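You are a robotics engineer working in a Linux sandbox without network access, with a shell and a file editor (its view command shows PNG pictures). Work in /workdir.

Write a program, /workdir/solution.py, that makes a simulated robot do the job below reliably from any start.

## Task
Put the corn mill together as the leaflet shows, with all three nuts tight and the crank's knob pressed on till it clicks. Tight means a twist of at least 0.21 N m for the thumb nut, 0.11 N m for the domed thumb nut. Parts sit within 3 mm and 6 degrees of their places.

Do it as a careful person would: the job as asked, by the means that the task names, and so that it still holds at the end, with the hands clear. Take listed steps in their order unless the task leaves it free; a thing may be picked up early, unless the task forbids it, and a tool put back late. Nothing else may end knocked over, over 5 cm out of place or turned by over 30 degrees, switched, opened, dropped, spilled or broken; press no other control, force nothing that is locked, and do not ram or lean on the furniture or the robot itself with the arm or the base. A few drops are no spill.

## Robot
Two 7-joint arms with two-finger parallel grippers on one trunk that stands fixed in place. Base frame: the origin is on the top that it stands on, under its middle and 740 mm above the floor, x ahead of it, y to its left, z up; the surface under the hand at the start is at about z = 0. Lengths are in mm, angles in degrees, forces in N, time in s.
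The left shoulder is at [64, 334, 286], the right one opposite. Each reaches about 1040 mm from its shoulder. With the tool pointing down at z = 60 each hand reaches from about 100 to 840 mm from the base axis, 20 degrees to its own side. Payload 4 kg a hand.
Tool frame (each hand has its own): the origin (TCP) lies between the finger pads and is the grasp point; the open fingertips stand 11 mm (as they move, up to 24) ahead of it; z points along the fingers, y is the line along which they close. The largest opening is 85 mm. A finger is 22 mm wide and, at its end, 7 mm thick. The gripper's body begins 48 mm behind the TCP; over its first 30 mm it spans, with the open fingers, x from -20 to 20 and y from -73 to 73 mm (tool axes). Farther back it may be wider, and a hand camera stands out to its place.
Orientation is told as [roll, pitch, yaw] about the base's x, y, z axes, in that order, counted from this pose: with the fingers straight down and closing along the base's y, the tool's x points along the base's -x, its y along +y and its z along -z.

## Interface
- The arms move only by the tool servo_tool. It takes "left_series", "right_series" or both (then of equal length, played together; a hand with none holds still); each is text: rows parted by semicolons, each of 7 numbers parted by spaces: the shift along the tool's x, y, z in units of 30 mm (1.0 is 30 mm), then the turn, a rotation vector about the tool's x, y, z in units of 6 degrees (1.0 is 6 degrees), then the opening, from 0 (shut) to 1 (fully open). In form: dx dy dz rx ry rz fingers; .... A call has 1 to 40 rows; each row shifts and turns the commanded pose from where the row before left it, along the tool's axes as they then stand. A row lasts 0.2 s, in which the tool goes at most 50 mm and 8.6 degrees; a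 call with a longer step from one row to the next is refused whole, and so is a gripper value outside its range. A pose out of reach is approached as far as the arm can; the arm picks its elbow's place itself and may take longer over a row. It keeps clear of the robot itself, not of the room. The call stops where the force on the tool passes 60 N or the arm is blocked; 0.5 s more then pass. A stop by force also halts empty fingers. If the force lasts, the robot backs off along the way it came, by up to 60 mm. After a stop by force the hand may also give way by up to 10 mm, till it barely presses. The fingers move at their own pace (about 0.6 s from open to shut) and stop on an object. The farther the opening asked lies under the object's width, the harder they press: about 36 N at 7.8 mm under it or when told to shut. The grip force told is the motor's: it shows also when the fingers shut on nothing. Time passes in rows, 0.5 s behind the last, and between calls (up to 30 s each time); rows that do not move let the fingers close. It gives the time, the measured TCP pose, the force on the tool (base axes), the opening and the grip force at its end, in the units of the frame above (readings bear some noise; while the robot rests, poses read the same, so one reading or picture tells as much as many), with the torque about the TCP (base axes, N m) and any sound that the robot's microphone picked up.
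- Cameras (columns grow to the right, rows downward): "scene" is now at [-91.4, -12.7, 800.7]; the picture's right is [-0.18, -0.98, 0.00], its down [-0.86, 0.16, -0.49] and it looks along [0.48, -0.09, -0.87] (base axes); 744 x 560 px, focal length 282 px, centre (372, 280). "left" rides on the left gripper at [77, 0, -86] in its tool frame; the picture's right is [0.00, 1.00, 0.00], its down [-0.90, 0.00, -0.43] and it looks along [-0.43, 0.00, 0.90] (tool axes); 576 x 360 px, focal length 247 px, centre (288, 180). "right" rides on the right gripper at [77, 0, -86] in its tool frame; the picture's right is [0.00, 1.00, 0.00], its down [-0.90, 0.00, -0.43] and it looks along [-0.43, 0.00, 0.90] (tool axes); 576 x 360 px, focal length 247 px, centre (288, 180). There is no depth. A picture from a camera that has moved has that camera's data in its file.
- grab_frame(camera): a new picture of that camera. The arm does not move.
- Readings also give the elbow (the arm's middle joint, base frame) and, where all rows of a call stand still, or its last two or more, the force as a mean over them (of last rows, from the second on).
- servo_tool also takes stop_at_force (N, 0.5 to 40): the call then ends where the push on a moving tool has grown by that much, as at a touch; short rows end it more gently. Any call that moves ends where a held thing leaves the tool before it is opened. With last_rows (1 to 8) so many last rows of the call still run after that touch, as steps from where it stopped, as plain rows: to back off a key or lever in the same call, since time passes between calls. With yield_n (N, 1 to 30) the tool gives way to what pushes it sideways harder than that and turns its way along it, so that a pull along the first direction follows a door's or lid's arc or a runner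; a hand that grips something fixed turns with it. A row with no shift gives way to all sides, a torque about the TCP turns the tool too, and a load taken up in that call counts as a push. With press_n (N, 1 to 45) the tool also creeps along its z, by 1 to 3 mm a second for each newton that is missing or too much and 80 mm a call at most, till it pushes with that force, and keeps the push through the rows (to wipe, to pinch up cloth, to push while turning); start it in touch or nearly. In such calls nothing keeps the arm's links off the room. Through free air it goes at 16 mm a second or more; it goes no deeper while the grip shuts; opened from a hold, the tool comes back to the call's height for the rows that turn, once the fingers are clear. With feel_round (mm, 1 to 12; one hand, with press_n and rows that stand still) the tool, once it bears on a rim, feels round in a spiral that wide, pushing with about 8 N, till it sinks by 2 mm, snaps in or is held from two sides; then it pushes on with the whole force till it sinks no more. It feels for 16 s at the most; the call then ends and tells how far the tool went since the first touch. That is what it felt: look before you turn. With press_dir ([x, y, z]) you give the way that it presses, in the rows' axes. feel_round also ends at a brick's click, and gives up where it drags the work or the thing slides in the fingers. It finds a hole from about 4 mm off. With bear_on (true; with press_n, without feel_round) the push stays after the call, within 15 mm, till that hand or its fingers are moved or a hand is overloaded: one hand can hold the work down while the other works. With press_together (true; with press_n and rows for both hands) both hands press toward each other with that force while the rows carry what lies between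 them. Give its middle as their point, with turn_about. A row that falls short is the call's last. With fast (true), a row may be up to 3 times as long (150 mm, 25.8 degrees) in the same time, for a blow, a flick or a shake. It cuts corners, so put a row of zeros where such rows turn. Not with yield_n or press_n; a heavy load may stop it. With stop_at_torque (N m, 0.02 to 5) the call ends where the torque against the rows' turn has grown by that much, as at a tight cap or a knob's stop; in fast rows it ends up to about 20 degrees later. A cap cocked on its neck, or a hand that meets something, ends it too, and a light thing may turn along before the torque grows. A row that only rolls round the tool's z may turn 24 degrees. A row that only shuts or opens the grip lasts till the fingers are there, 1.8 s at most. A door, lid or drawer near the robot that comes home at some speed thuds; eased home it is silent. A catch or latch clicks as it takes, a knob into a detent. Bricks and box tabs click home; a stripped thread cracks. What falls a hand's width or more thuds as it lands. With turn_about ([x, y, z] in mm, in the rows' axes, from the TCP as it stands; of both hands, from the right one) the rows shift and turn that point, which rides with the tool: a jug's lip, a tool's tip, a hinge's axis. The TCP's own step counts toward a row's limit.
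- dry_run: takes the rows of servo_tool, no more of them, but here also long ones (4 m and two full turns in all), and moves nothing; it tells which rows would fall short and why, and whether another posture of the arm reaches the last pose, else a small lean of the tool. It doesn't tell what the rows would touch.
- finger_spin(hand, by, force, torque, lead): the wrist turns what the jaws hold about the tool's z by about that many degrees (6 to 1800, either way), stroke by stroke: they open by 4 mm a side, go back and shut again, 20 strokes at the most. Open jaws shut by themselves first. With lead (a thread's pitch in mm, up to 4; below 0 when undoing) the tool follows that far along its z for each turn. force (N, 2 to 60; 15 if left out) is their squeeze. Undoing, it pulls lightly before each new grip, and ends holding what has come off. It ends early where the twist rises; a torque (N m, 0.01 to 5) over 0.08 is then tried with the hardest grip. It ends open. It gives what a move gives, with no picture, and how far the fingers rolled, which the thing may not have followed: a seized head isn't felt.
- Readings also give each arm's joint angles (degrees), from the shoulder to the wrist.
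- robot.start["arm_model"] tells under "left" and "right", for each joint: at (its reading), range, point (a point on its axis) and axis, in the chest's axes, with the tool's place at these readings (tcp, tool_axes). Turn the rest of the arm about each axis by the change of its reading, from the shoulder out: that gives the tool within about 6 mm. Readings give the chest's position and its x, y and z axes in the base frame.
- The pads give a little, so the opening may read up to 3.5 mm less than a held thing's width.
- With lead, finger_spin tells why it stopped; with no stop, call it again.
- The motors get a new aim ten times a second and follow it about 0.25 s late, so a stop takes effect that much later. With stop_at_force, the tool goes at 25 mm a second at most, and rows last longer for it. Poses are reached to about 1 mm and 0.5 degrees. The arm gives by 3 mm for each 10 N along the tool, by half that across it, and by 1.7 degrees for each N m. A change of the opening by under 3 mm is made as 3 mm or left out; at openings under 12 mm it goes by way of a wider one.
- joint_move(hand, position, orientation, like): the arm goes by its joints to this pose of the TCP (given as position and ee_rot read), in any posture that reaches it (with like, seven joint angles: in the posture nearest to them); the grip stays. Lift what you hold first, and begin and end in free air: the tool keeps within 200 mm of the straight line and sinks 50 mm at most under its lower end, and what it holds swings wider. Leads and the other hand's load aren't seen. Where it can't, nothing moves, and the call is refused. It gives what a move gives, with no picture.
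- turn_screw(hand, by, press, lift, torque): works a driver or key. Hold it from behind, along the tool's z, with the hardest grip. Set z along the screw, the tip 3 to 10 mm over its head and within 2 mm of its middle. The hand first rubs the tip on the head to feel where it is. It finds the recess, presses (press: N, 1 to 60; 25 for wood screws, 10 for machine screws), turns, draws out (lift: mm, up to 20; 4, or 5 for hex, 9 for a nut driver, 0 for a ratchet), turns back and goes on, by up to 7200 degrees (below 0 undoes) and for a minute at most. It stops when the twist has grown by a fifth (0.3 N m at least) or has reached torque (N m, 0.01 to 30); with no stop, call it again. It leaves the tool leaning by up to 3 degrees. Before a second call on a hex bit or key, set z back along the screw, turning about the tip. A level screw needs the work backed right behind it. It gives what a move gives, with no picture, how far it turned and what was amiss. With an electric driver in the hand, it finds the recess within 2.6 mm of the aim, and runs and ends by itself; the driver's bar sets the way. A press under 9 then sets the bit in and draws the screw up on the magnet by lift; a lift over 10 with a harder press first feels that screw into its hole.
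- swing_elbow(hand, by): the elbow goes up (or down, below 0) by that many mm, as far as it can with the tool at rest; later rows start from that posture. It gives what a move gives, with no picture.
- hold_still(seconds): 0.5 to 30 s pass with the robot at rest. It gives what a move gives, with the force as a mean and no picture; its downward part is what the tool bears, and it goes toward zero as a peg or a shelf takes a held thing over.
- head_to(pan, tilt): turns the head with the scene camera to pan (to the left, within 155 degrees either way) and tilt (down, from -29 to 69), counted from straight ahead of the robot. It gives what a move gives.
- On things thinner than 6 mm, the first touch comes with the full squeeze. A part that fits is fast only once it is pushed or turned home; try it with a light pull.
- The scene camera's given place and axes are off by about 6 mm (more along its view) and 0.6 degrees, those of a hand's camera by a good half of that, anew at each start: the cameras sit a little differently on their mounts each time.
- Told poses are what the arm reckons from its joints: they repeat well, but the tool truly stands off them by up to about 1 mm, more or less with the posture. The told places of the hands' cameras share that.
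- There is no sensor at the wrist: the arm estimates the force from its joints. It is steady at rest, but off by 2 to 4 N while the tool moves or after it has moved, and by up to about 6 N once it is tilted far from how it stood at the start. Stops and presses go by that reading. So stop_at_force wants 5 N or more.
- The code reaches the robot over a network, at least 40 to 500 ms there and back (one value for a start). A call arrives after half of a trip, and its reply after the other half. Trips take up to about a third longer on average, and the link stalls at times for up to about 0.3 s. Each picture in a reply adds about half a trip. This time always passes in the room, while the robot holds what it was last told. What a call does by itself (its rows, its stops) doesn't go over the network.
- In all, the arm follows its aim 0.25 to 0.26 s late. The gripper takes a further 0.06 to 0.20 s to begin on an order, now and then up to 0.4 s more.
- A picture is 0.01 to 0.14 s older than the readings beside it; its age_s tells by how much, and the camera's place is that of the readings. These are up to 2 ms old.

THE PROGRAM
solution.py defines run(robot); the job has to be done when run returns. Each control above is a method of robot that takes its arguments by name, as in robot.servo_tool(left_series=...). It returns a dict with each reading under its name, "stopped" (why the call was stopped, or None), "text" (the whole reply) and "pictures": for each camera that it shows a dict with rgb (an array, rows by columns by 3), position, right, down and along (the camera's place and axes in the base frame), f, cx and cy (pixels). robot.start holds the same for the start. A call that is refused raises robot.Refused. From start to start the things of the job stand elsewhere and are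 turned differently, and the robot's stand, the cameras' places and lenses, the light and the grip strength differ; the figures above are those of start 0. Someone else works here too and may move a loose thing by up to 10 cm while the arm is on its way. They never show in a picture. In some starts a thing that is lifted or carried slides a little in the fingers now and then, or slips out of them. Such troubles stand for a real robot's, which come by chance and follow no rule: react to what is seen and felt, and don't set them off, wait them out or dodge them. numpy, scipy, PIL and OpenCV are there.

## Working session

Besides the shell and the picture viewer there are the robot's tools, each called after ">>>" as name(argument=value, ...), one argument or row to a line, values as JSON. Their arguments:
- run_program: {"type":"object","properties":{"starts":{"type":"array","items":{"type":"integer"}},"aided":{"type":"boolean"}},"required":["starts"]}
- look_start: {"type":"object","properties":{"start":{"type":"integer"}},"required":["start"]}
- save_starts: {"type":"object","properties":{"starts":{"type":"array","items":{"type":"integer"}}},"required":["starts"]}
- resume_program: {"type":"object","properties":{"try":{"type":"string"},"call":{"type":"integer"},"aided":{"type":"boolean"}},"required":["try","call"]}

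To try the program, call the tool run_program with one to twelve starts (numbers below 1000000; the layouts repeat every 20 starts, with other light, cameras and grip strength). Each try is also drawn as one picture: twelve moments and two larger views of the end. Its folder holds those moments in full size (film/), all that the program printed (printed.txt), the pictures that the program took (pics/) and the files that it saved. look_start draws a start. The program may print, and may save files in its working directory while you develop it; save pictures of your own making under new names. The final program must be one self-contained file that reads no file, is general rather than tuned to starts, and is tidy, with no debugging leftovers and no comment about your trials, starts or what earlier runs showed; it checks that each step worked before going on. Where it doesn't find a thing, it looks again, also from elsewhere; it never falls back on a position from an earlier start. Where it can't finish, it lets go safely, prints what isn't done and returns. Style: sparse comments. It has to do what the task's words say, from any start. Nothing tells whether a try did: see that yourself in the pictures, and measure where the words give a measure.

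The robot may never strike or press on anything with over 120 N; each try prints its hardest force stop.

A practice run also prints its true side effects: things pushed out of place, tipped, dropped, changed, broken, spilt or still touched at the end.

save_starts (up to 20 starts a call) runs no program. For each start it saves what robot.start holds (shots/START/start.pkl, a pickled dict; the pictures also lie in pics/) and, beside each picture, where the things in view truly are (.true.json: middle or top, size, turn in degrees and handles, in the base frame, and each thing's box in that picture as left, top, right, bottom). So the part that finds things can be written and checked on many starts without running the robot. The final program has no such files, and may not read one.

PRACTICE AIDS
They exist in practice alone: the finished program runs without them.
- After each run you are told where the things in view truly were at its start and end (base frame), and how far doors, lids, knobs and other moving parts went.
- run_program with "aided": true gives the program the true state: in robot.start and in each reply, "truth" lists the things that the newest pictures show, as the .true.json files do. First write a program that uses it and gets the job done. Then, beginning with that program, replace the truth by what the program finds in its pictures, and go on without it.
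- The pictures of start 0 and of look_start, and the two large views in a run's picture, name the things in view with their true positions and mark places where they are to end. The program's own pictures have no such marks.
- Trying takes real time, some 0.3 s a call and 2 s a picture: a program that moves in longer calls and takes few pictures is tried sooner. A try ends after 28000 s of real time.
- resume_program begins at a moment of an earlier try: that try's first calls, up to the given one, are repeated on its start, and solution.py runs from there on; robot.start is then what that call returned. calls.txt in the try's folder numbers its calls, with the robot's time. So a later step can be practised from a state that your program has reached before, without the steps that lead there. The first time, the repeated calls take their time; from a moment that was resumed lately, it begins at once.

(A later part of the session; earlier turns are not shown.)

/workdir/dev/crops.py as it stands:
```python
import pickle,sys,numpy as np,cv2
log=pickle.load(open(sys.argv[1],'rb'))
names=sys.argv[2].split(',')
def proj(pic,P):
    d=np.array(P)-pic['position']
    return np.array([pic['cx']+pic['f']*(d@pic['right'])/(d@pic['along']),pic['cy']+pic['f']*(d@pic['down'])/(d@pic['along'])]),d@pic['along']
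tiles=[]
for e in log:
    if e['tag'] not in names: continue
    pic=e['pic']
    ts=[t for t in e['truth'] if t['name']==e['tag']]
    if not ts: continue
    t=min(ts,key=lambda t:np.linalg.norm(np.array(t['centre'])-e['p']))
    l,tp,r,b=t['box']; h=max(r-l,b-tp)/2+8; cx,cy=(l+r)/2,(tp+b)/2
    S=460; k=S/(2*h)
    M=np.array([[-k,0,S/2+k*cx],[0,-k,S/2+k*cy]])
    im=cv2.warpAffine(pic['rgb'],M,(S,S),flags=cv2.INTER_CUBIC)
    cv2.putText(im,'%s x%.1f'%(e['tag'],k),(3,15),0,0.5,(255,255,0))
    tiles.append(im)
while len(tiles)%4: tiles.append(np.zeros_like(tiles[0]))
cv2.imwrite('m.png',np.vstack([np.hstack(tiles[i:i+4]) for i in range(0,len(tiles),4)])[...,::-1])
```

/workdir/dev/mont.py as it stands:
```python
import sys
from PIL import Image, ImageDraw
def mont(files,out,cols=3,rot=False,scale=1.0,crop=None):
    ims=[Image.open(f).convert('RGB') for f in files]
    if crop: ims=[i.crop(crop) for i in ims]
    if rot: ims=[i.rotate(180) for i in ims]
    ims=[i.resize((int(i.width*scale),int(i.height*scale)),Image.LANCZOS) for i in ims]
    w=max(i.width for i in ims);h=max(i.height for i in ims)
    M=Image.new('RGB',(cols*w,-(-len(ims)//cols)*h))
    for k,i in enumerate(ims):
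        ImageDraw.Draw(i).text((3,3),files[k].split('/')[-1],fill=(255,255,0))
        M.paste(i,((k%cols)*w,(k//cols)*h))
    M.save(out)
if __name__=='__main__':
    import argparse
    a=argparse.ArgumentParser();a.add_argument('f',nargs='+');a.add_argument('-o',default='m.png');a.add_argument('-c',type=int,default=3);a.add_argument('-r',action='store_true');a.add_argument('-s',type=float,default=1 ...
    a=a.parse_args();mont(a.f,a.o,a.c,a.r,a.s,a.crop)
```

View /workdir/m.png

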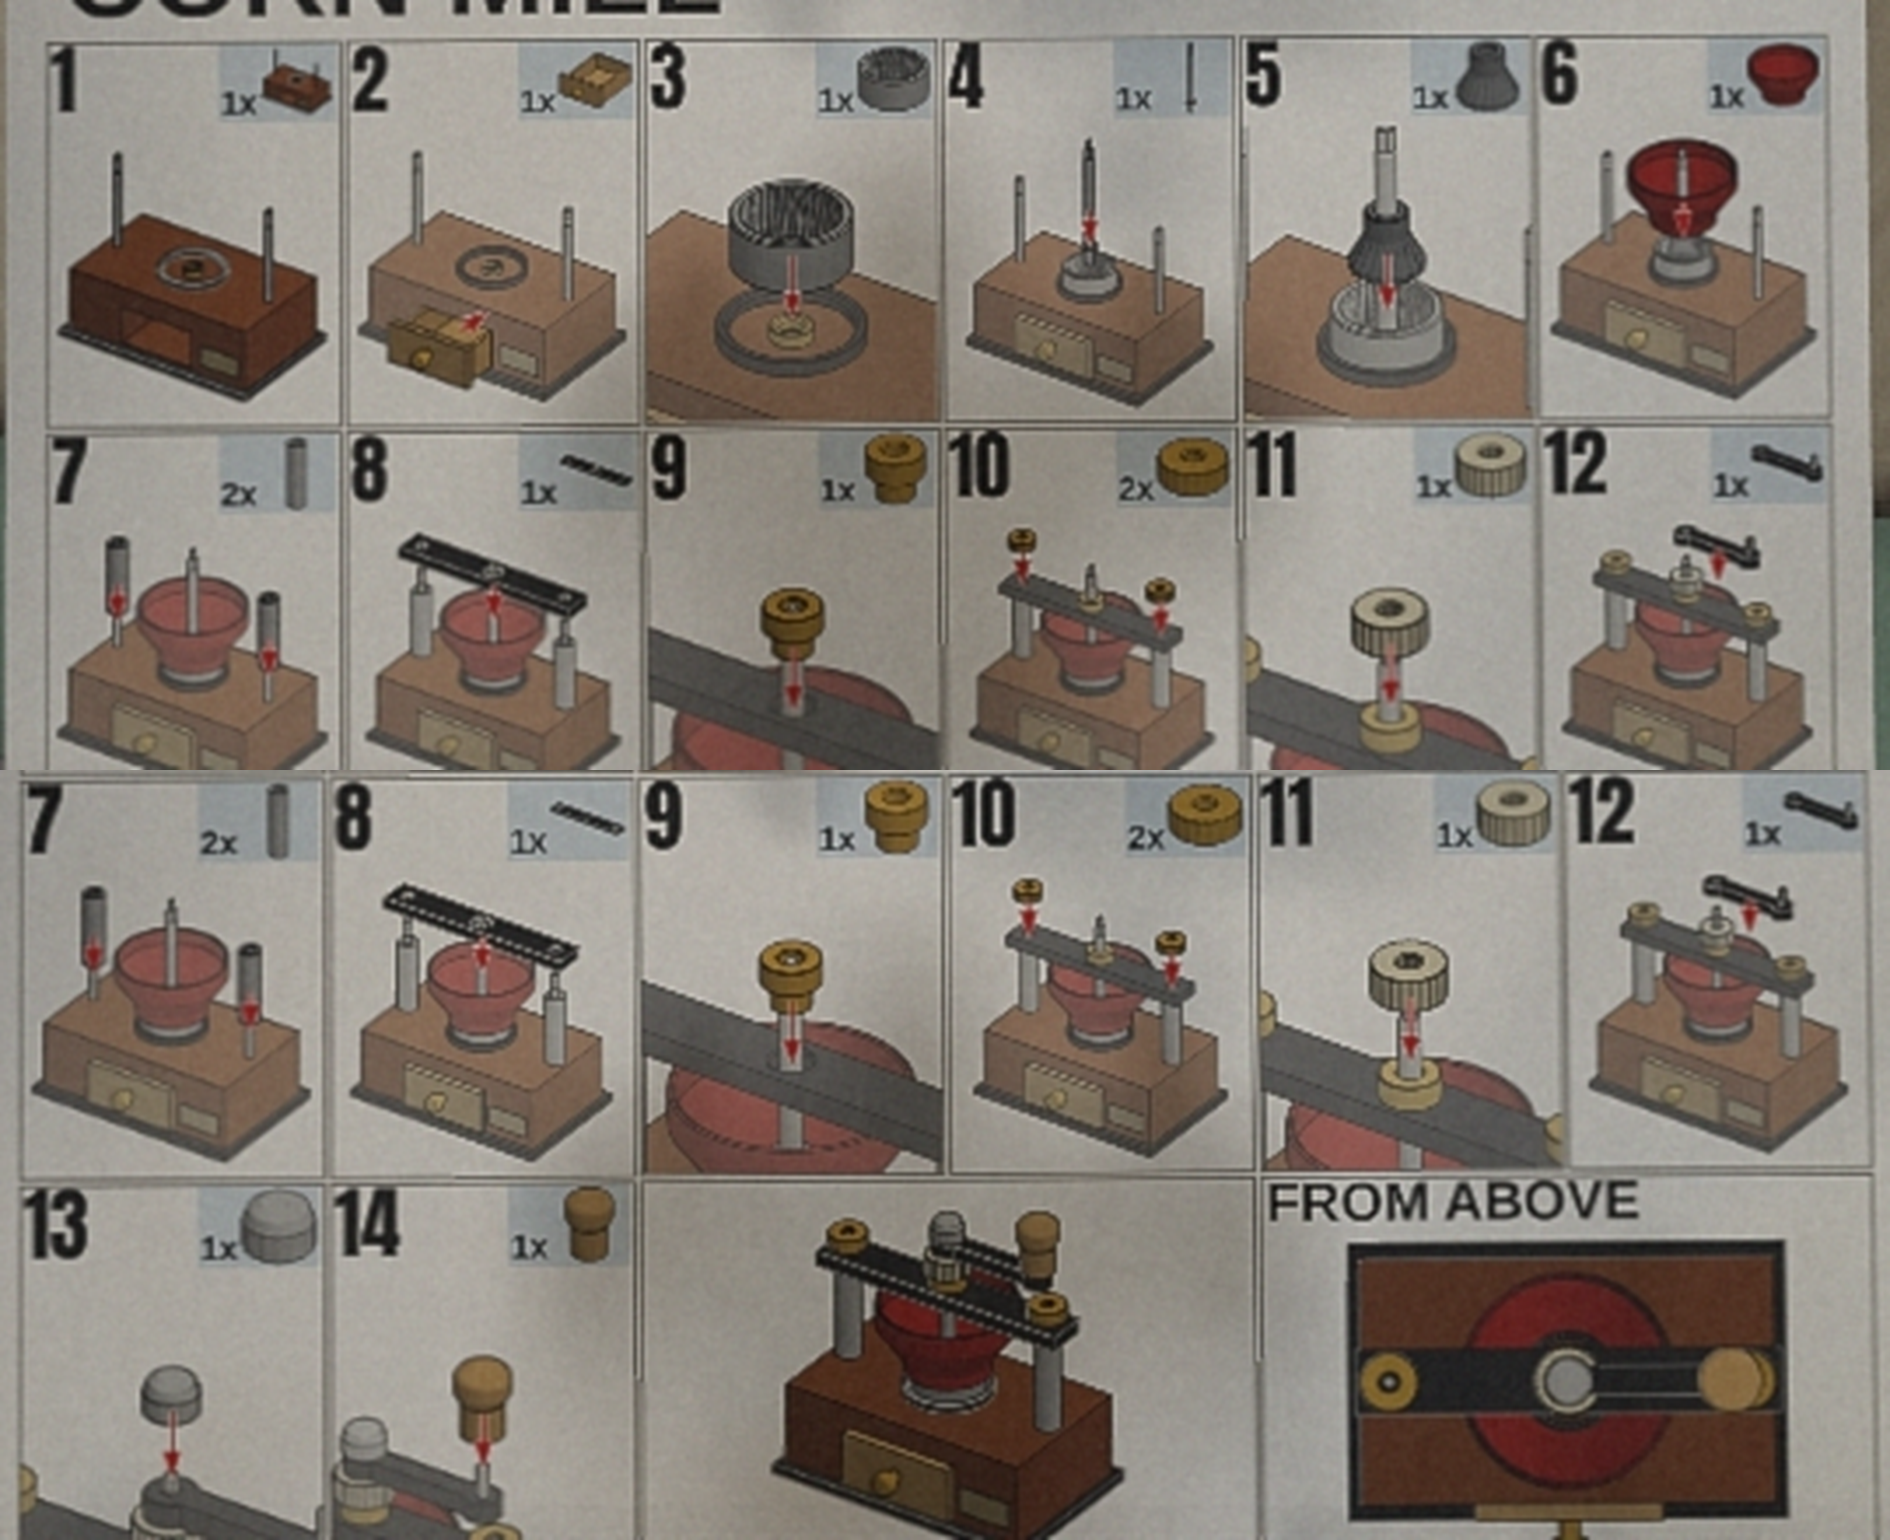

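```bash
cd /workdir; python3 - <<'E'
s=open('dev/crops.py').read()
s=s.replace("l,tp,r,b=t['box']; h=max(r-l,b-tp)/2+8; cx,cy=(l+r)/2,(tp+b)/2","(cx,cy),dd=proj(pic,t['centre']); h=np.linalg.norm(t['size'])*0.45*pic['f']/dd+8")
open('dev/crops.py','w').write(s)
import pickle
log=pickle.load(open('runs/004_start3/log.pkl','rb'))
print(log[0]['truth'][:2], {k:v for k,v in log[0]['pic'].items() if k!='rgb'})
E
python3 dev/crops.py runs/004_start3/log.pkl "corn mill case,meal drawer,spindle,hopper"
```

```text
[{'name': 'corn mill case', 'centre': [428.0, 1.0, 88.0], 'size': [216.0, 136.0, 176.0], 'yaw': -93.0, 'tilt': 0, 'foot_top_z': [0.0, 176.0]}, {'name': 'meal drawer', 'centre': [122.0, 99.0, 22.0], 'size': [92.0, 131.0, 44.0], 'yaw': 158.0, 'tilt': 0, 'foot_top_z': [0.0, 44.0]}] {'position': array([375.4,   0.9, 285.6]), 'right': array([ 0.0052,  1.    , -0.0045]), 'down': array([ 0.9028, -0.0028,  0.4301]), 'along': array([ 0.4301, -0.0064, -0.9027]), 'f': 246.6, 'cx': 288.0, 'cy': 180.0, 'age_s': 0.047}
```

View /workdir/m.png

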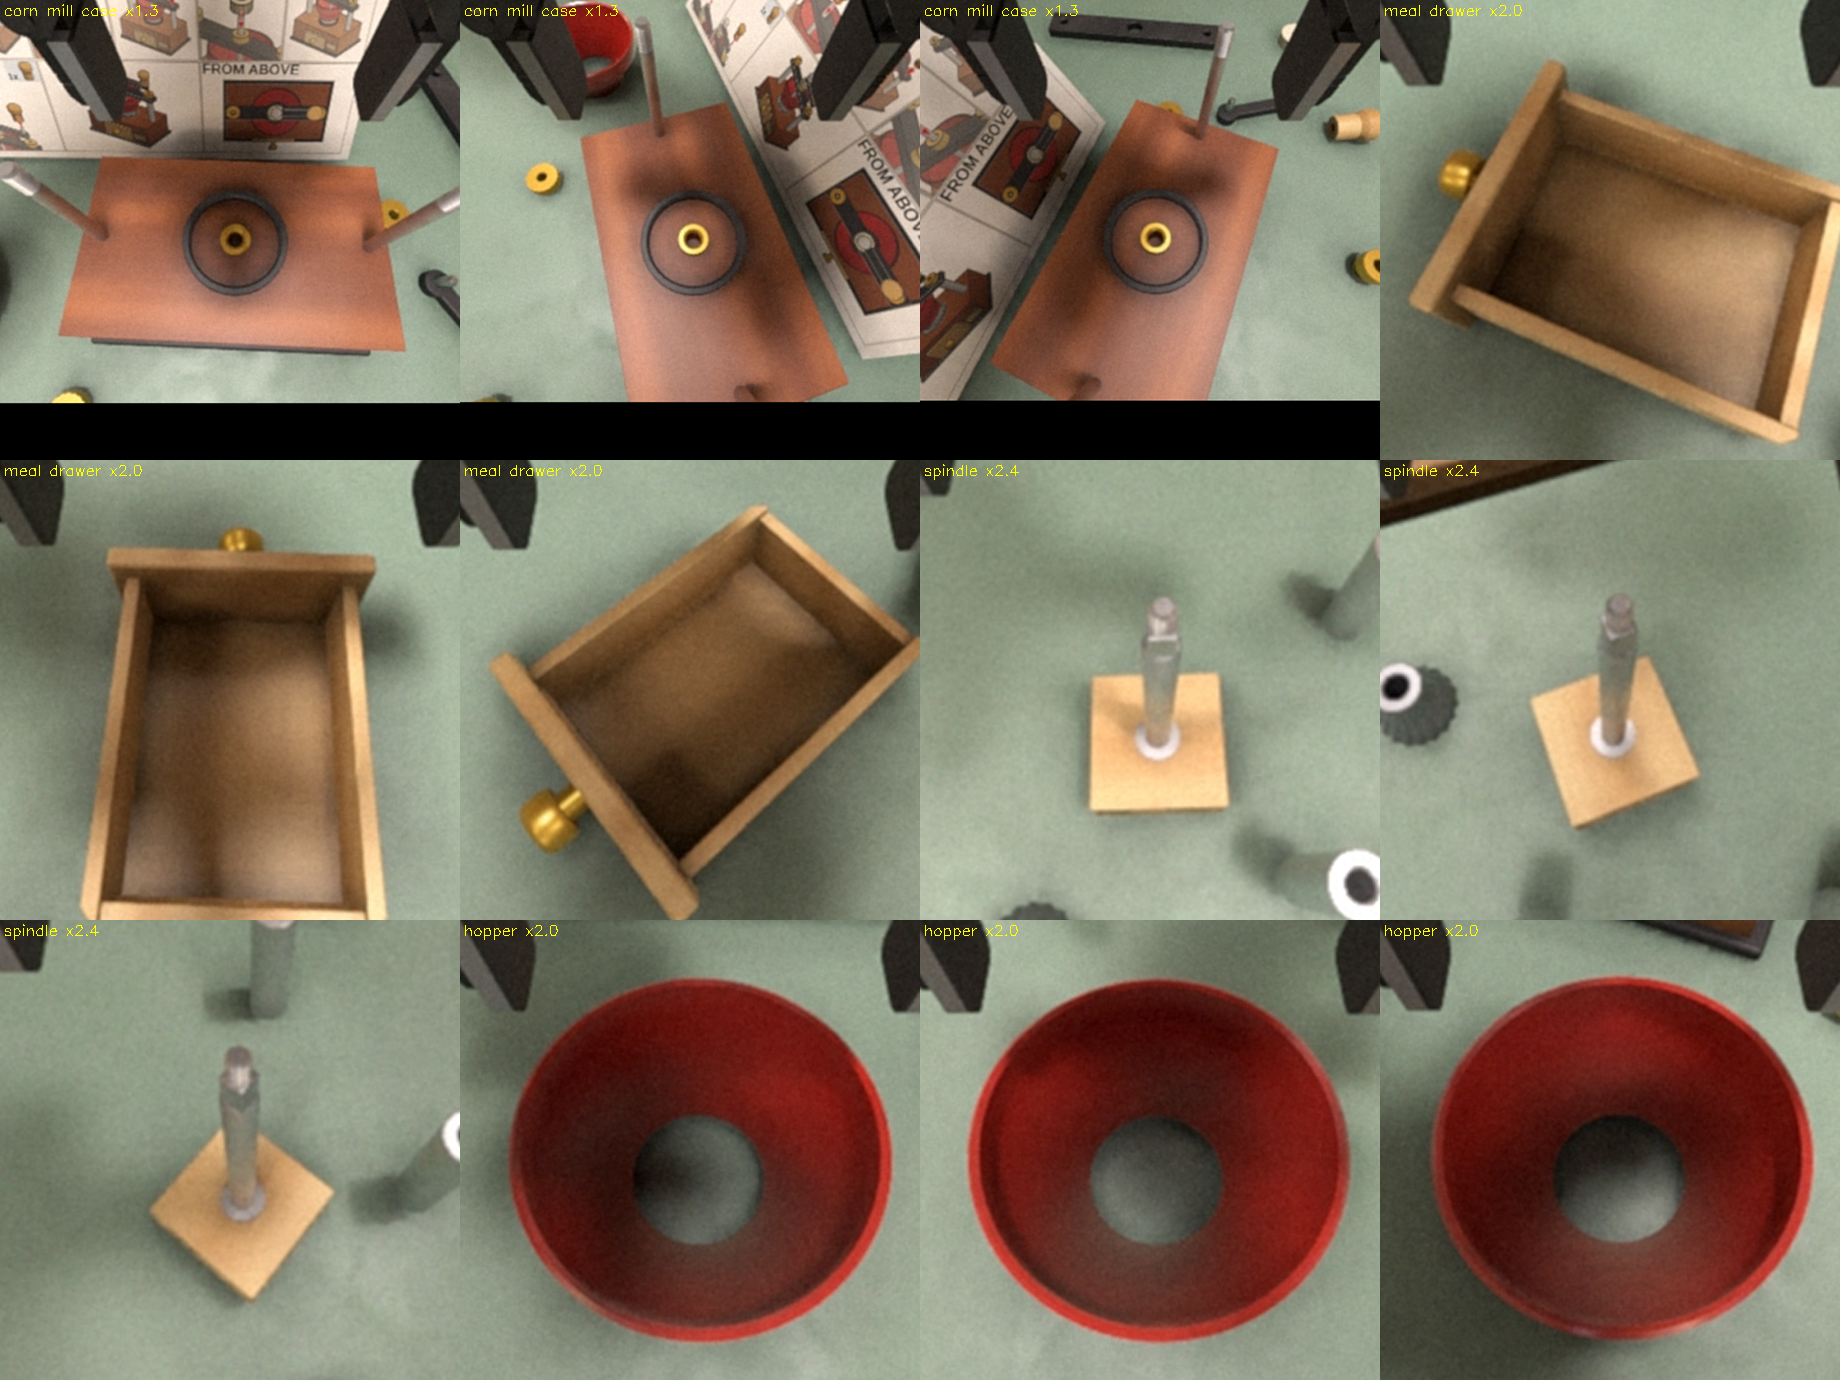

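```bash
cd /workdir; python3 dev/crops.py runs/004_start3/log.pkl "crank,crank knob,brass bush,bridge"; cp m.png m0.png;  python3 dev/crops.py runs/004_start3/log.pkl "ring burr,cone burr,sleeve"
```

```text
(no output)
```

View /workdir/m0.png

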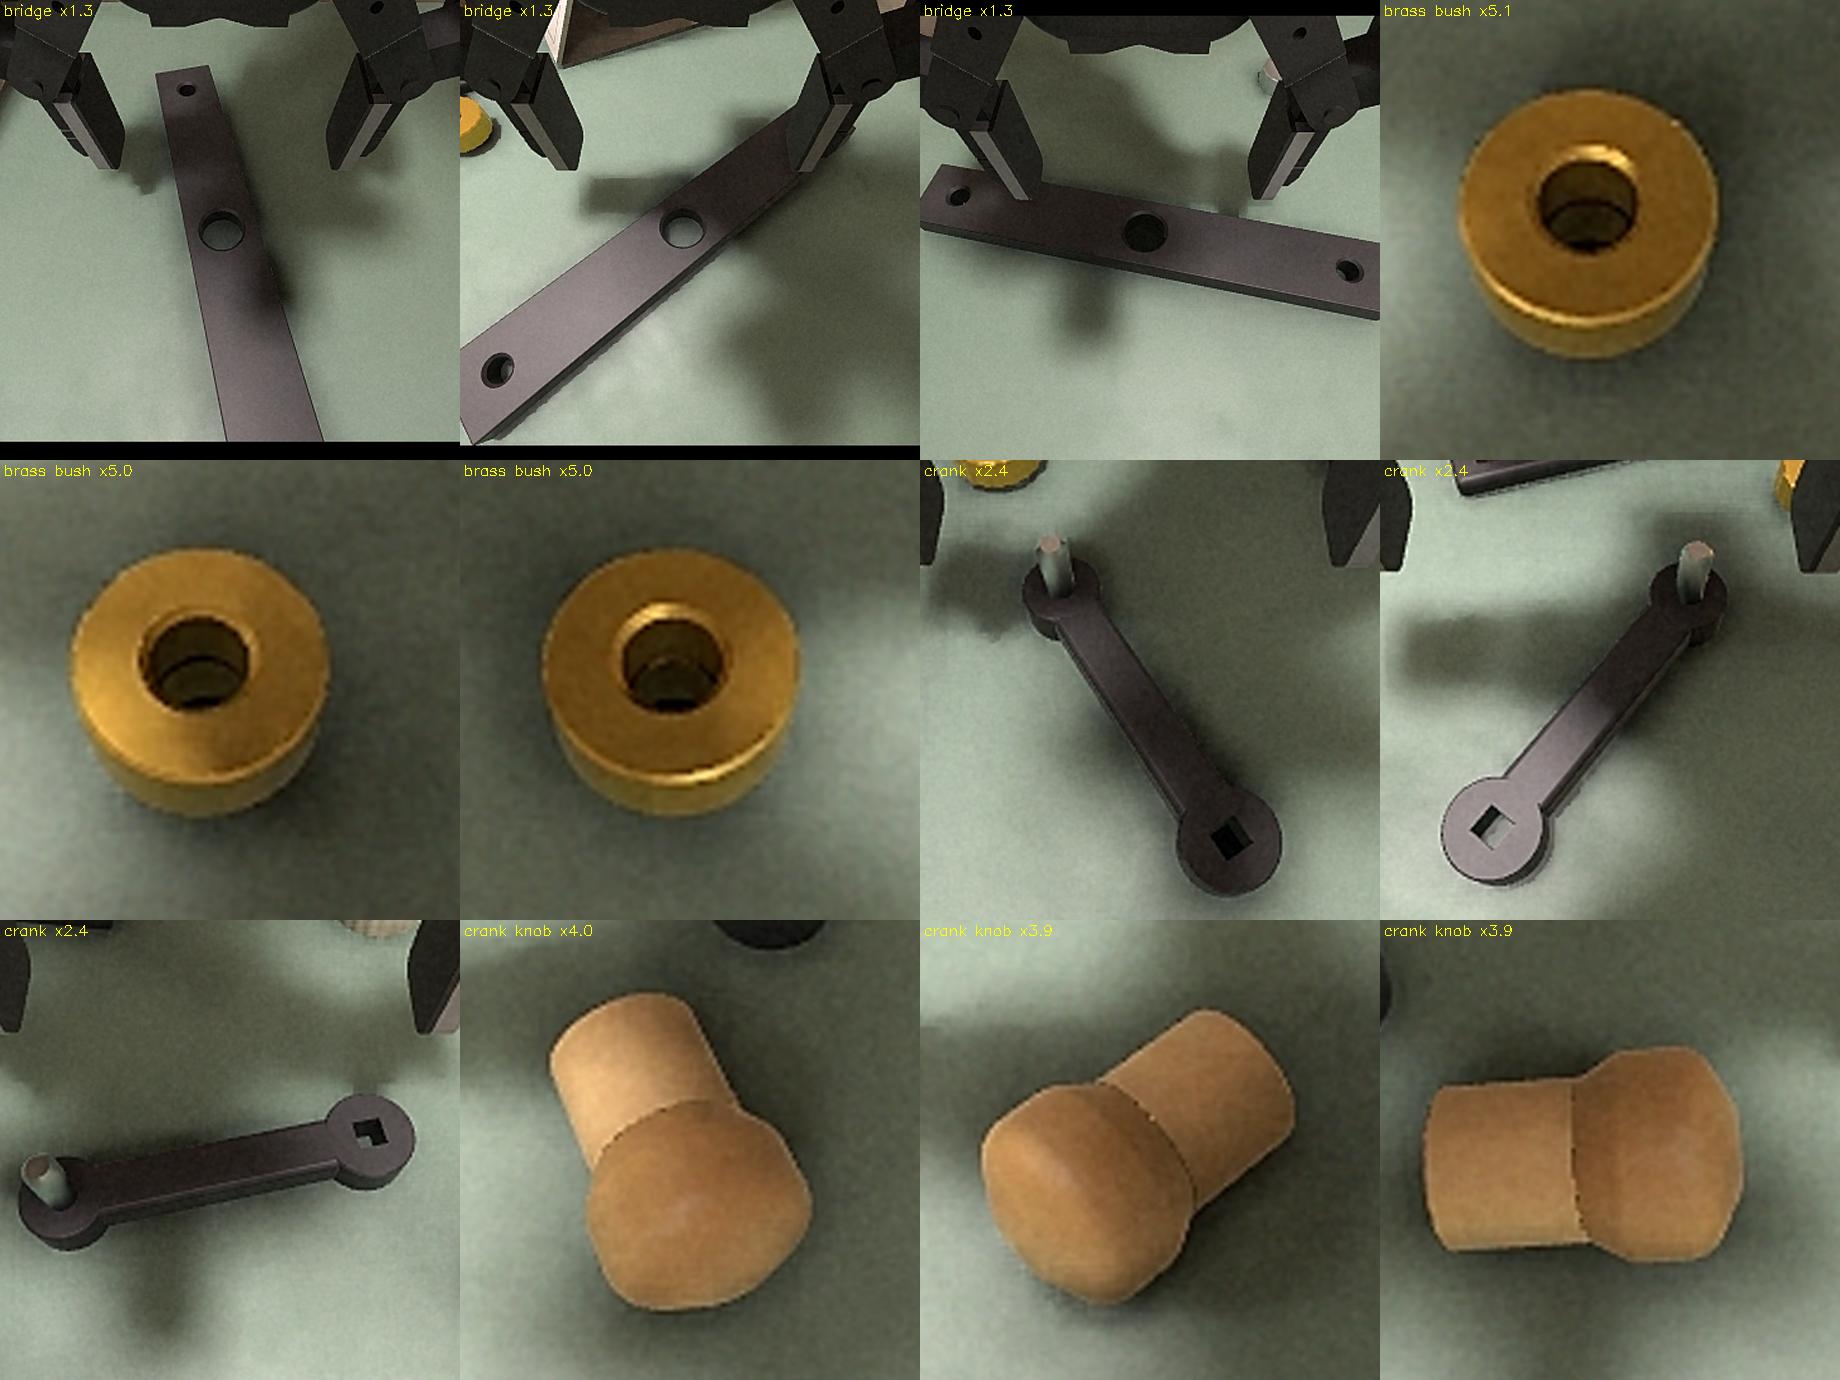

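View /workdir/m.png

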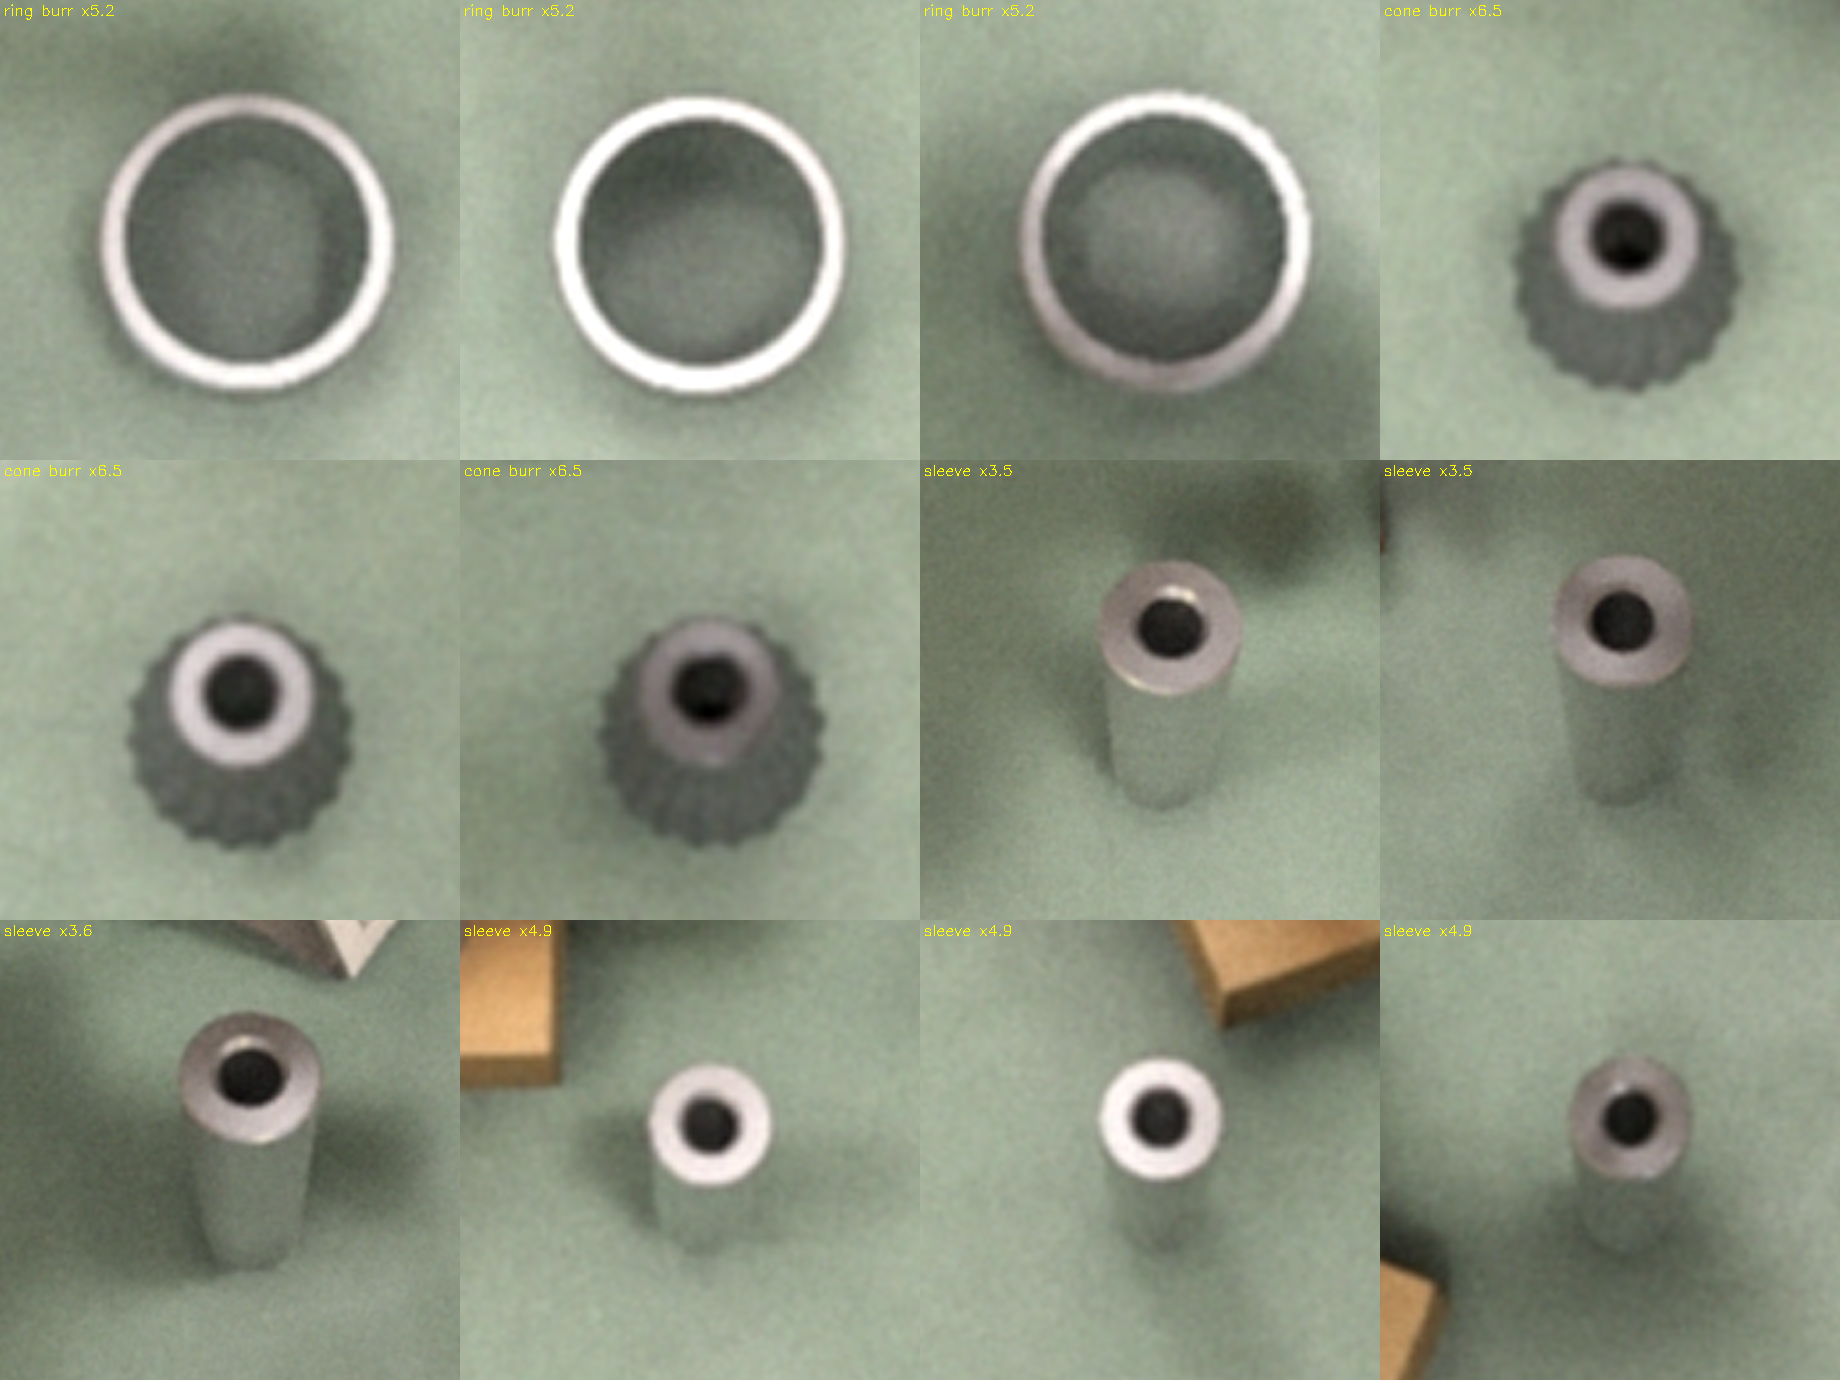

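```bash
cd /workdir; python3 - <<'E'
import pickle,numpy as np
for s in range(20):
    d=pickle.load(open(f'shots/{s}/start.pkl','rb'))
    print(s,d['left_joint angles'],d['left_elbow'],'|',d['right_joint angles'],d['right_elbow'],d['head pan, tilt'],d['pictures']['scene']['position'])
for s in (3,7):
    d=pickle.load(open(f'shots/{s}/start.pkl','rb'))
    print(d['arm_model'], d['chest position'])
E
python3 dev/mont.py -c 2 -s 1.25 shots/{3,7,10,13}/pics/000_scene.png
```

```text
0 [43.9, 33.6, 2.8, 46.9, -1.6, 99.6, 138.2] [231.9, 172.0, 636.0] | [-1.5, 11.8, 34.6, 91.0, -6.8, 79.3, -143.2] [148.8, -339.1, 697.1] [-10.4, 61.0] [-91.4 -12.7 800.7]
1 [47.7, 35.5, 9.1, 43.5, -5.3, 101.3, 138.6] [229.0, 152.0, 628.0] | [-2.2, 28.3, 42.8, 74.8, -18.9, 83.9, -136.6] [262.9, -344.9, 654.0] [-3.4, 61.8] [-92.8  -4.  802.1]
2 [15.5, 22.1, -23.2, 79.4, 8.6, 80.3, 141.3] [212.1, 293.9, 677.1] | [-23.3, 24.4, -50.9, 84.7, 19.0, 79.8, 151.6] [213.0, -404.0, 671.1] [15.7, 58.9] [-91.7  19.2 805.7]
3 [6.2, 22.7, -34.0, 84.4, 12.8, 76.9, 138.9] [219.2, 319.1, 675.2] | [-39.2, 34.5, -83.6, 81.5, 34.3, 93.3, 139.2] [233.9, -485.9, 636.0] [8.8, 62.3] [-94.1  10.2 801.5]
4 [6.1, 18.4, -29.8, 80.9, 9.1, 83.0, 144.3] [189.9, 321.9, 686.0] | [-38.8, 32.4, -75.9, 88.1, 31.4, 84.0, 141.7] [225.1, -475.8, 645.0] [0.8, 64.7] [-96.4   0.9 798.9]
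5 [34.9, 26.8, -4.1, 58.5, 1.9, 94.9, 141.6] [218.0, 226.0, 662.1] | [37.6, 23.4, 75.0, 86.7, -22.6, 87.0, -142.6] [203.1, -231.9, 669.0] [0.6, 62.0] [-9.300e+01  7.000e-01  8.019e+02]
6 [12.2, 36.1, -30.4, 64.7, 17.5, 83.3, 140.3] [300.9, 284.1, 628.1] | [-53.7, 20.7, -86.9, 100.1, 21.1, 79.4, 143.0] [135.1, -452.0, 682.1] [9.1, 61.4] [-92.9  10.7 802.6]
7 [38.1, 28.5, -1.3, 57.5, 0.6, 94.0, 140.8] [221.0, 210.0, 656.0] | [48.6, 23.9, 89.9, 104.3, -24.6, 77.0, -132.8] [185.1, -206.1, 668.1] [-2.9, 68.2] [-101.3   -2.9  795. ]
8 [-30.0, 22.2, -68.0, 96.7, 21.3, 75.5, 137.9] [189.0, 415.0, 678.0] | [16.2, 8.3, -22.7, 86.0, 3.2, 86.4, 141.1] [118.0, -318.8, 702.0] [1.2, 60.0] [-90.5   1.4 804.3]
9 [19.8, 22.1, -19.4, 70.5, 7.2, 88.6, 141.9] [209.3, 282.0, 677.1] | [-127.3, -47.8, -75.9, 95.4, -46.3, 96.6, -129.1] [243.0, -72.1, 563.9] [1.7, 59.5] [-89.8   2.1 805. ]
10 [39.3, 45.5, 3.6, 37.7, -2.6, 96.9, 143.0] [296.0, 144.1, 580.2] | [-16.6, 18.9, 24.9, 89.0, -8.1, 73.9, -137.4] [190.8, -375.1, 683.1] [-3.9, 59.1] [-89.6  -4.9 805.3]
11 [50.0, 37.0, 10.0, 47.9, -6.1, 95.6, 137.5] [227.1, 139.1, 621.0] | [11.7, 21.9, 47.1, 86.2, -16.2, 78.9, -143.5] [220.0, -304.1, 674.0] [-13.8, 63.7] [-97.  -15.5 800. ]
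12 [44.6, 34.5, 3.1, 45.2, -1.8, 100.3, 137.6] [234.0, 166.1, 631.9] | [17.3, 11.1, 49.5, 89.9, -8.4, 83.0, -147.3] [144.1, -312.3, 698.0] [-8.6, 64.0] [-96.3  -9.6 799.6]
13 [34.3, 30.4, -11.6, 53.1, 5.9, 96.9, 136.4] [237.9, 215.0, 649.1] | [-18.5, 27.5, 27.4, 75.7, -12.7, 79.8, -134.6] [245.0, -398.1, 657.8] [-5.0, 59.1] [-89.6  -6.1 805.4]
14 [24.3, 38.9, -18.1, 53.8, 11.2, 88.7, 141.2] [302.0, 226.9, 614.0] | [-8.9, 25.3, 31.7, 81.5, -13.3, 76.9, -138.9] [240.0, -363.9, 665.1] [-5.1, 51.4] [-80.9  -7.1 815.5]
15 [38.1, 32.1, -7.3, 50.1, 3.9, 97.8, 136.2] [239.0, 196.0, 643.0] | [115.5, -40.8, 77.0, 101.2, 39.6, 89.8, 137.3] [186.0, -570.0, 608.0] [-4.7, 66.0] [-98.3  -5.  797.4]
16 [-6.0, 18.7, -41.2, 90.1, 12.6, 75.9, 143.2] [190.0, 351.1, 685.9] | [-10.1, 17.5, -44.5, 89.2, 12.4, 78.5, 144.4] [178.8, -359.0, 688.1] [-7.5, 68.8] [-102.4   -7.6  794.5]
17 [34.6, 30.5, -11.1, 53.1, 5.7, 96.8, 136.5] [238.0, 214.1, 649.0] | [24.3, 15.8, 57.1, 93.8, -13.6, 77.8, -145.3] [173.2, -288.1, 689.2] [-16.1, 59.8] [-92.9 -19.3 804.5]
18 [36.1, 49.7, -15.8, 33.0, 12.2, 98.2, 135.2] [322.1, 145.9, 559.0] | [24.4, 19.4, 58.9, 81.9, -16.6, 87.9, -146.4] [195.9, -278.1, 681.0] [-6.5, 60.7] [-91.8  -7.8 803.4]
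19 [-17.6, 25.3, -48.0, 80.0, 18.7, 82.8, 150.1] [225.0, 390.0, 667.8] | [-21.9, 17.2, -58.3, 84.3, 14.6, 86.4, 143.9] [167.0, -381.9, 689.3] [11.0, 59.3] [-90.9  13.5 805.2]
{'left': {'at': [6.16, 22.68, -33.99, 84.39, 12.79, 76.89, 138.91], 'range': [[-175.0, 175.0], [-126.0, 126.0], [-175.0, 175.0], [2.0, 145.0], [-175.0, 175.0], [-117.0, 117.0], [-175.0, 175.0]], 'point': [[60.0, 330.0, -128.3], [60.6, 335.3, 0.0], [141.9, 333.0, 194.2], [218.7, 319.4, 389.6], [368.0, 181.3, 343.5], [445.7, 113.5, 319.3], [445.5, 113.5, 151.9]], 'axis': [[0.0, 0.0, -1.0], [0.1072, 0.9942, 0.0], [0.3833, -0.0413, 0.9227], [0.6018, 0.769, -0.2155], [0.7348, -0.6388, -0.228], [0.6561, 0.7547, 0.0], [-0.001, 0.0008, -1.0]], 'slides': [False, False, False, False, False, False, False], 'tcp': [445.3, 113.6, 9.8], 'tool_axes': [[-1.0, -0.0015, 0.0009], [-0.0015, 1.0, 0.0008], [-0.001, 0.0008, -1.0]]}, 'right': {'at': [-39.17, 34.48, -83.62, 81.51, 34.29, 93.34, 139.21], 'range': [[-175.0, 175.0], [-126.0, 126.0], [-175.0, 175.0], [2.0, 145.0], [-175.0, 175.0], [-117.0, 117.0], [-175.0, 175.0]], 'point': [[60.0, -330.0, -128.3], [56.6, -334.2, 0.0], [144.9, -414.3, 173.5], [233.6, -485.7, 350.5], [387.6, -346.0, 366.4], [467.6, -276.8, 372.7], [467.6, -276.5, 205.3]], 'axis': [[0.0, 0.0, 1.0], [0.6317, 0.7752, 0.0], [-0.4389, 0.3576, -0.8243], [-0.5649, 0.6036, 0.5627], [-0.7559, -0.652, -0.0595], [-0.6532, 0.7572, 0.0004], [-0.0007, -0.0011, 1.0]], 'slides': [False, False, False, False, False, False, False], 'tcp': [467.7, -276.3, 63.2], 'tool_axes': [[-1.0, 0.0001, -0.0007], [0.0001, 1.0, 0.0011], [0.0007, 0.0011, -1.0]]}} [-0.1, 0.0, 285.9]
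{'left': {'at': [38.14, 28.51, -1.3, 57.51, 0.64, 93.99, 140.77], 'range': [[-175.0, 175.0], [-126.0, 126.0], [-175.0, 175.0], [2.0, 145.0], [-175.0, 175.0], [-117.0, 117.0], [-175.0, 175.0]], 'point': [[60.0, 330.0, -128.3], [63.3, 334.2, 0.0], [146.2, 277.2, 184.9], [221.2, 210.3, 369.9], [378.1, 73.8, 384.4], [459.9, 6.8, 391.8], [459.8, 6.7, 224.3]], 'axis': [[0.0, 0.0, -1.0], [0.6176, 0.7865, 0.0], [0.3753, -0.2948, 0.8788], [0.6332, 0.7739, -0.0108], [0.7726, -0.6311, 0.0696], [0.6326, 0.7745, 0.0003], [0.0002, 0.0002, -1.0]], 'slides': [False, False, False, False, False, False, False], 'tcp': [459.8, 6.7, 82.3], 'tool_axes': [[-1.0, 0.0002, -0.0002], [0.0002, 1.0, 0.0002], [0.0002, 0.0002, -1.0]]}, 'right': {'at': [48.57, 23.86, 89.9, 104.25, -24.57, 76.95, -132.82], 'range': [[-175.0, 175.0], [-126.0, 126.0], [-175.0, 175.0], [2.0, 145.0], [-175.0, 175.0], [-117.0, 117.0], [-175.0, 175.0]], 'point': [[60.0, -330.0, -128.3], [64.0, -333.6, 0.0], [125.1, -274.0, 192.4], [185.3, -205.8, 382.2], [327.1, -350.4, 332.6], [397.3, -426.0, 308.7], [397.5, -425.8, 141.2]], 'axis': [[0.0, 0.0, 1.0], [-0.7497, 0.6617, 0.0], [-0.2677, -0.3033, -0.9145], [0.6038, 0.6868, -0.4045], [-0.6618, 0.7148, 0.2259], [0.7339, 0.6793, 0.0005], [-0.0002, -0.0005, 1.0]], 'slides': [False, False, False, False, False, False, False], 'tcp': [397.5, -425.7, -0.8], 'tool_axes': [[-1.0, 0.0006, -0.0002], [0.0006, 1.0, 0.0005], [0.0002, 0.0005, -1.0]]}} [0.0, -0.1, 285.7]
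```

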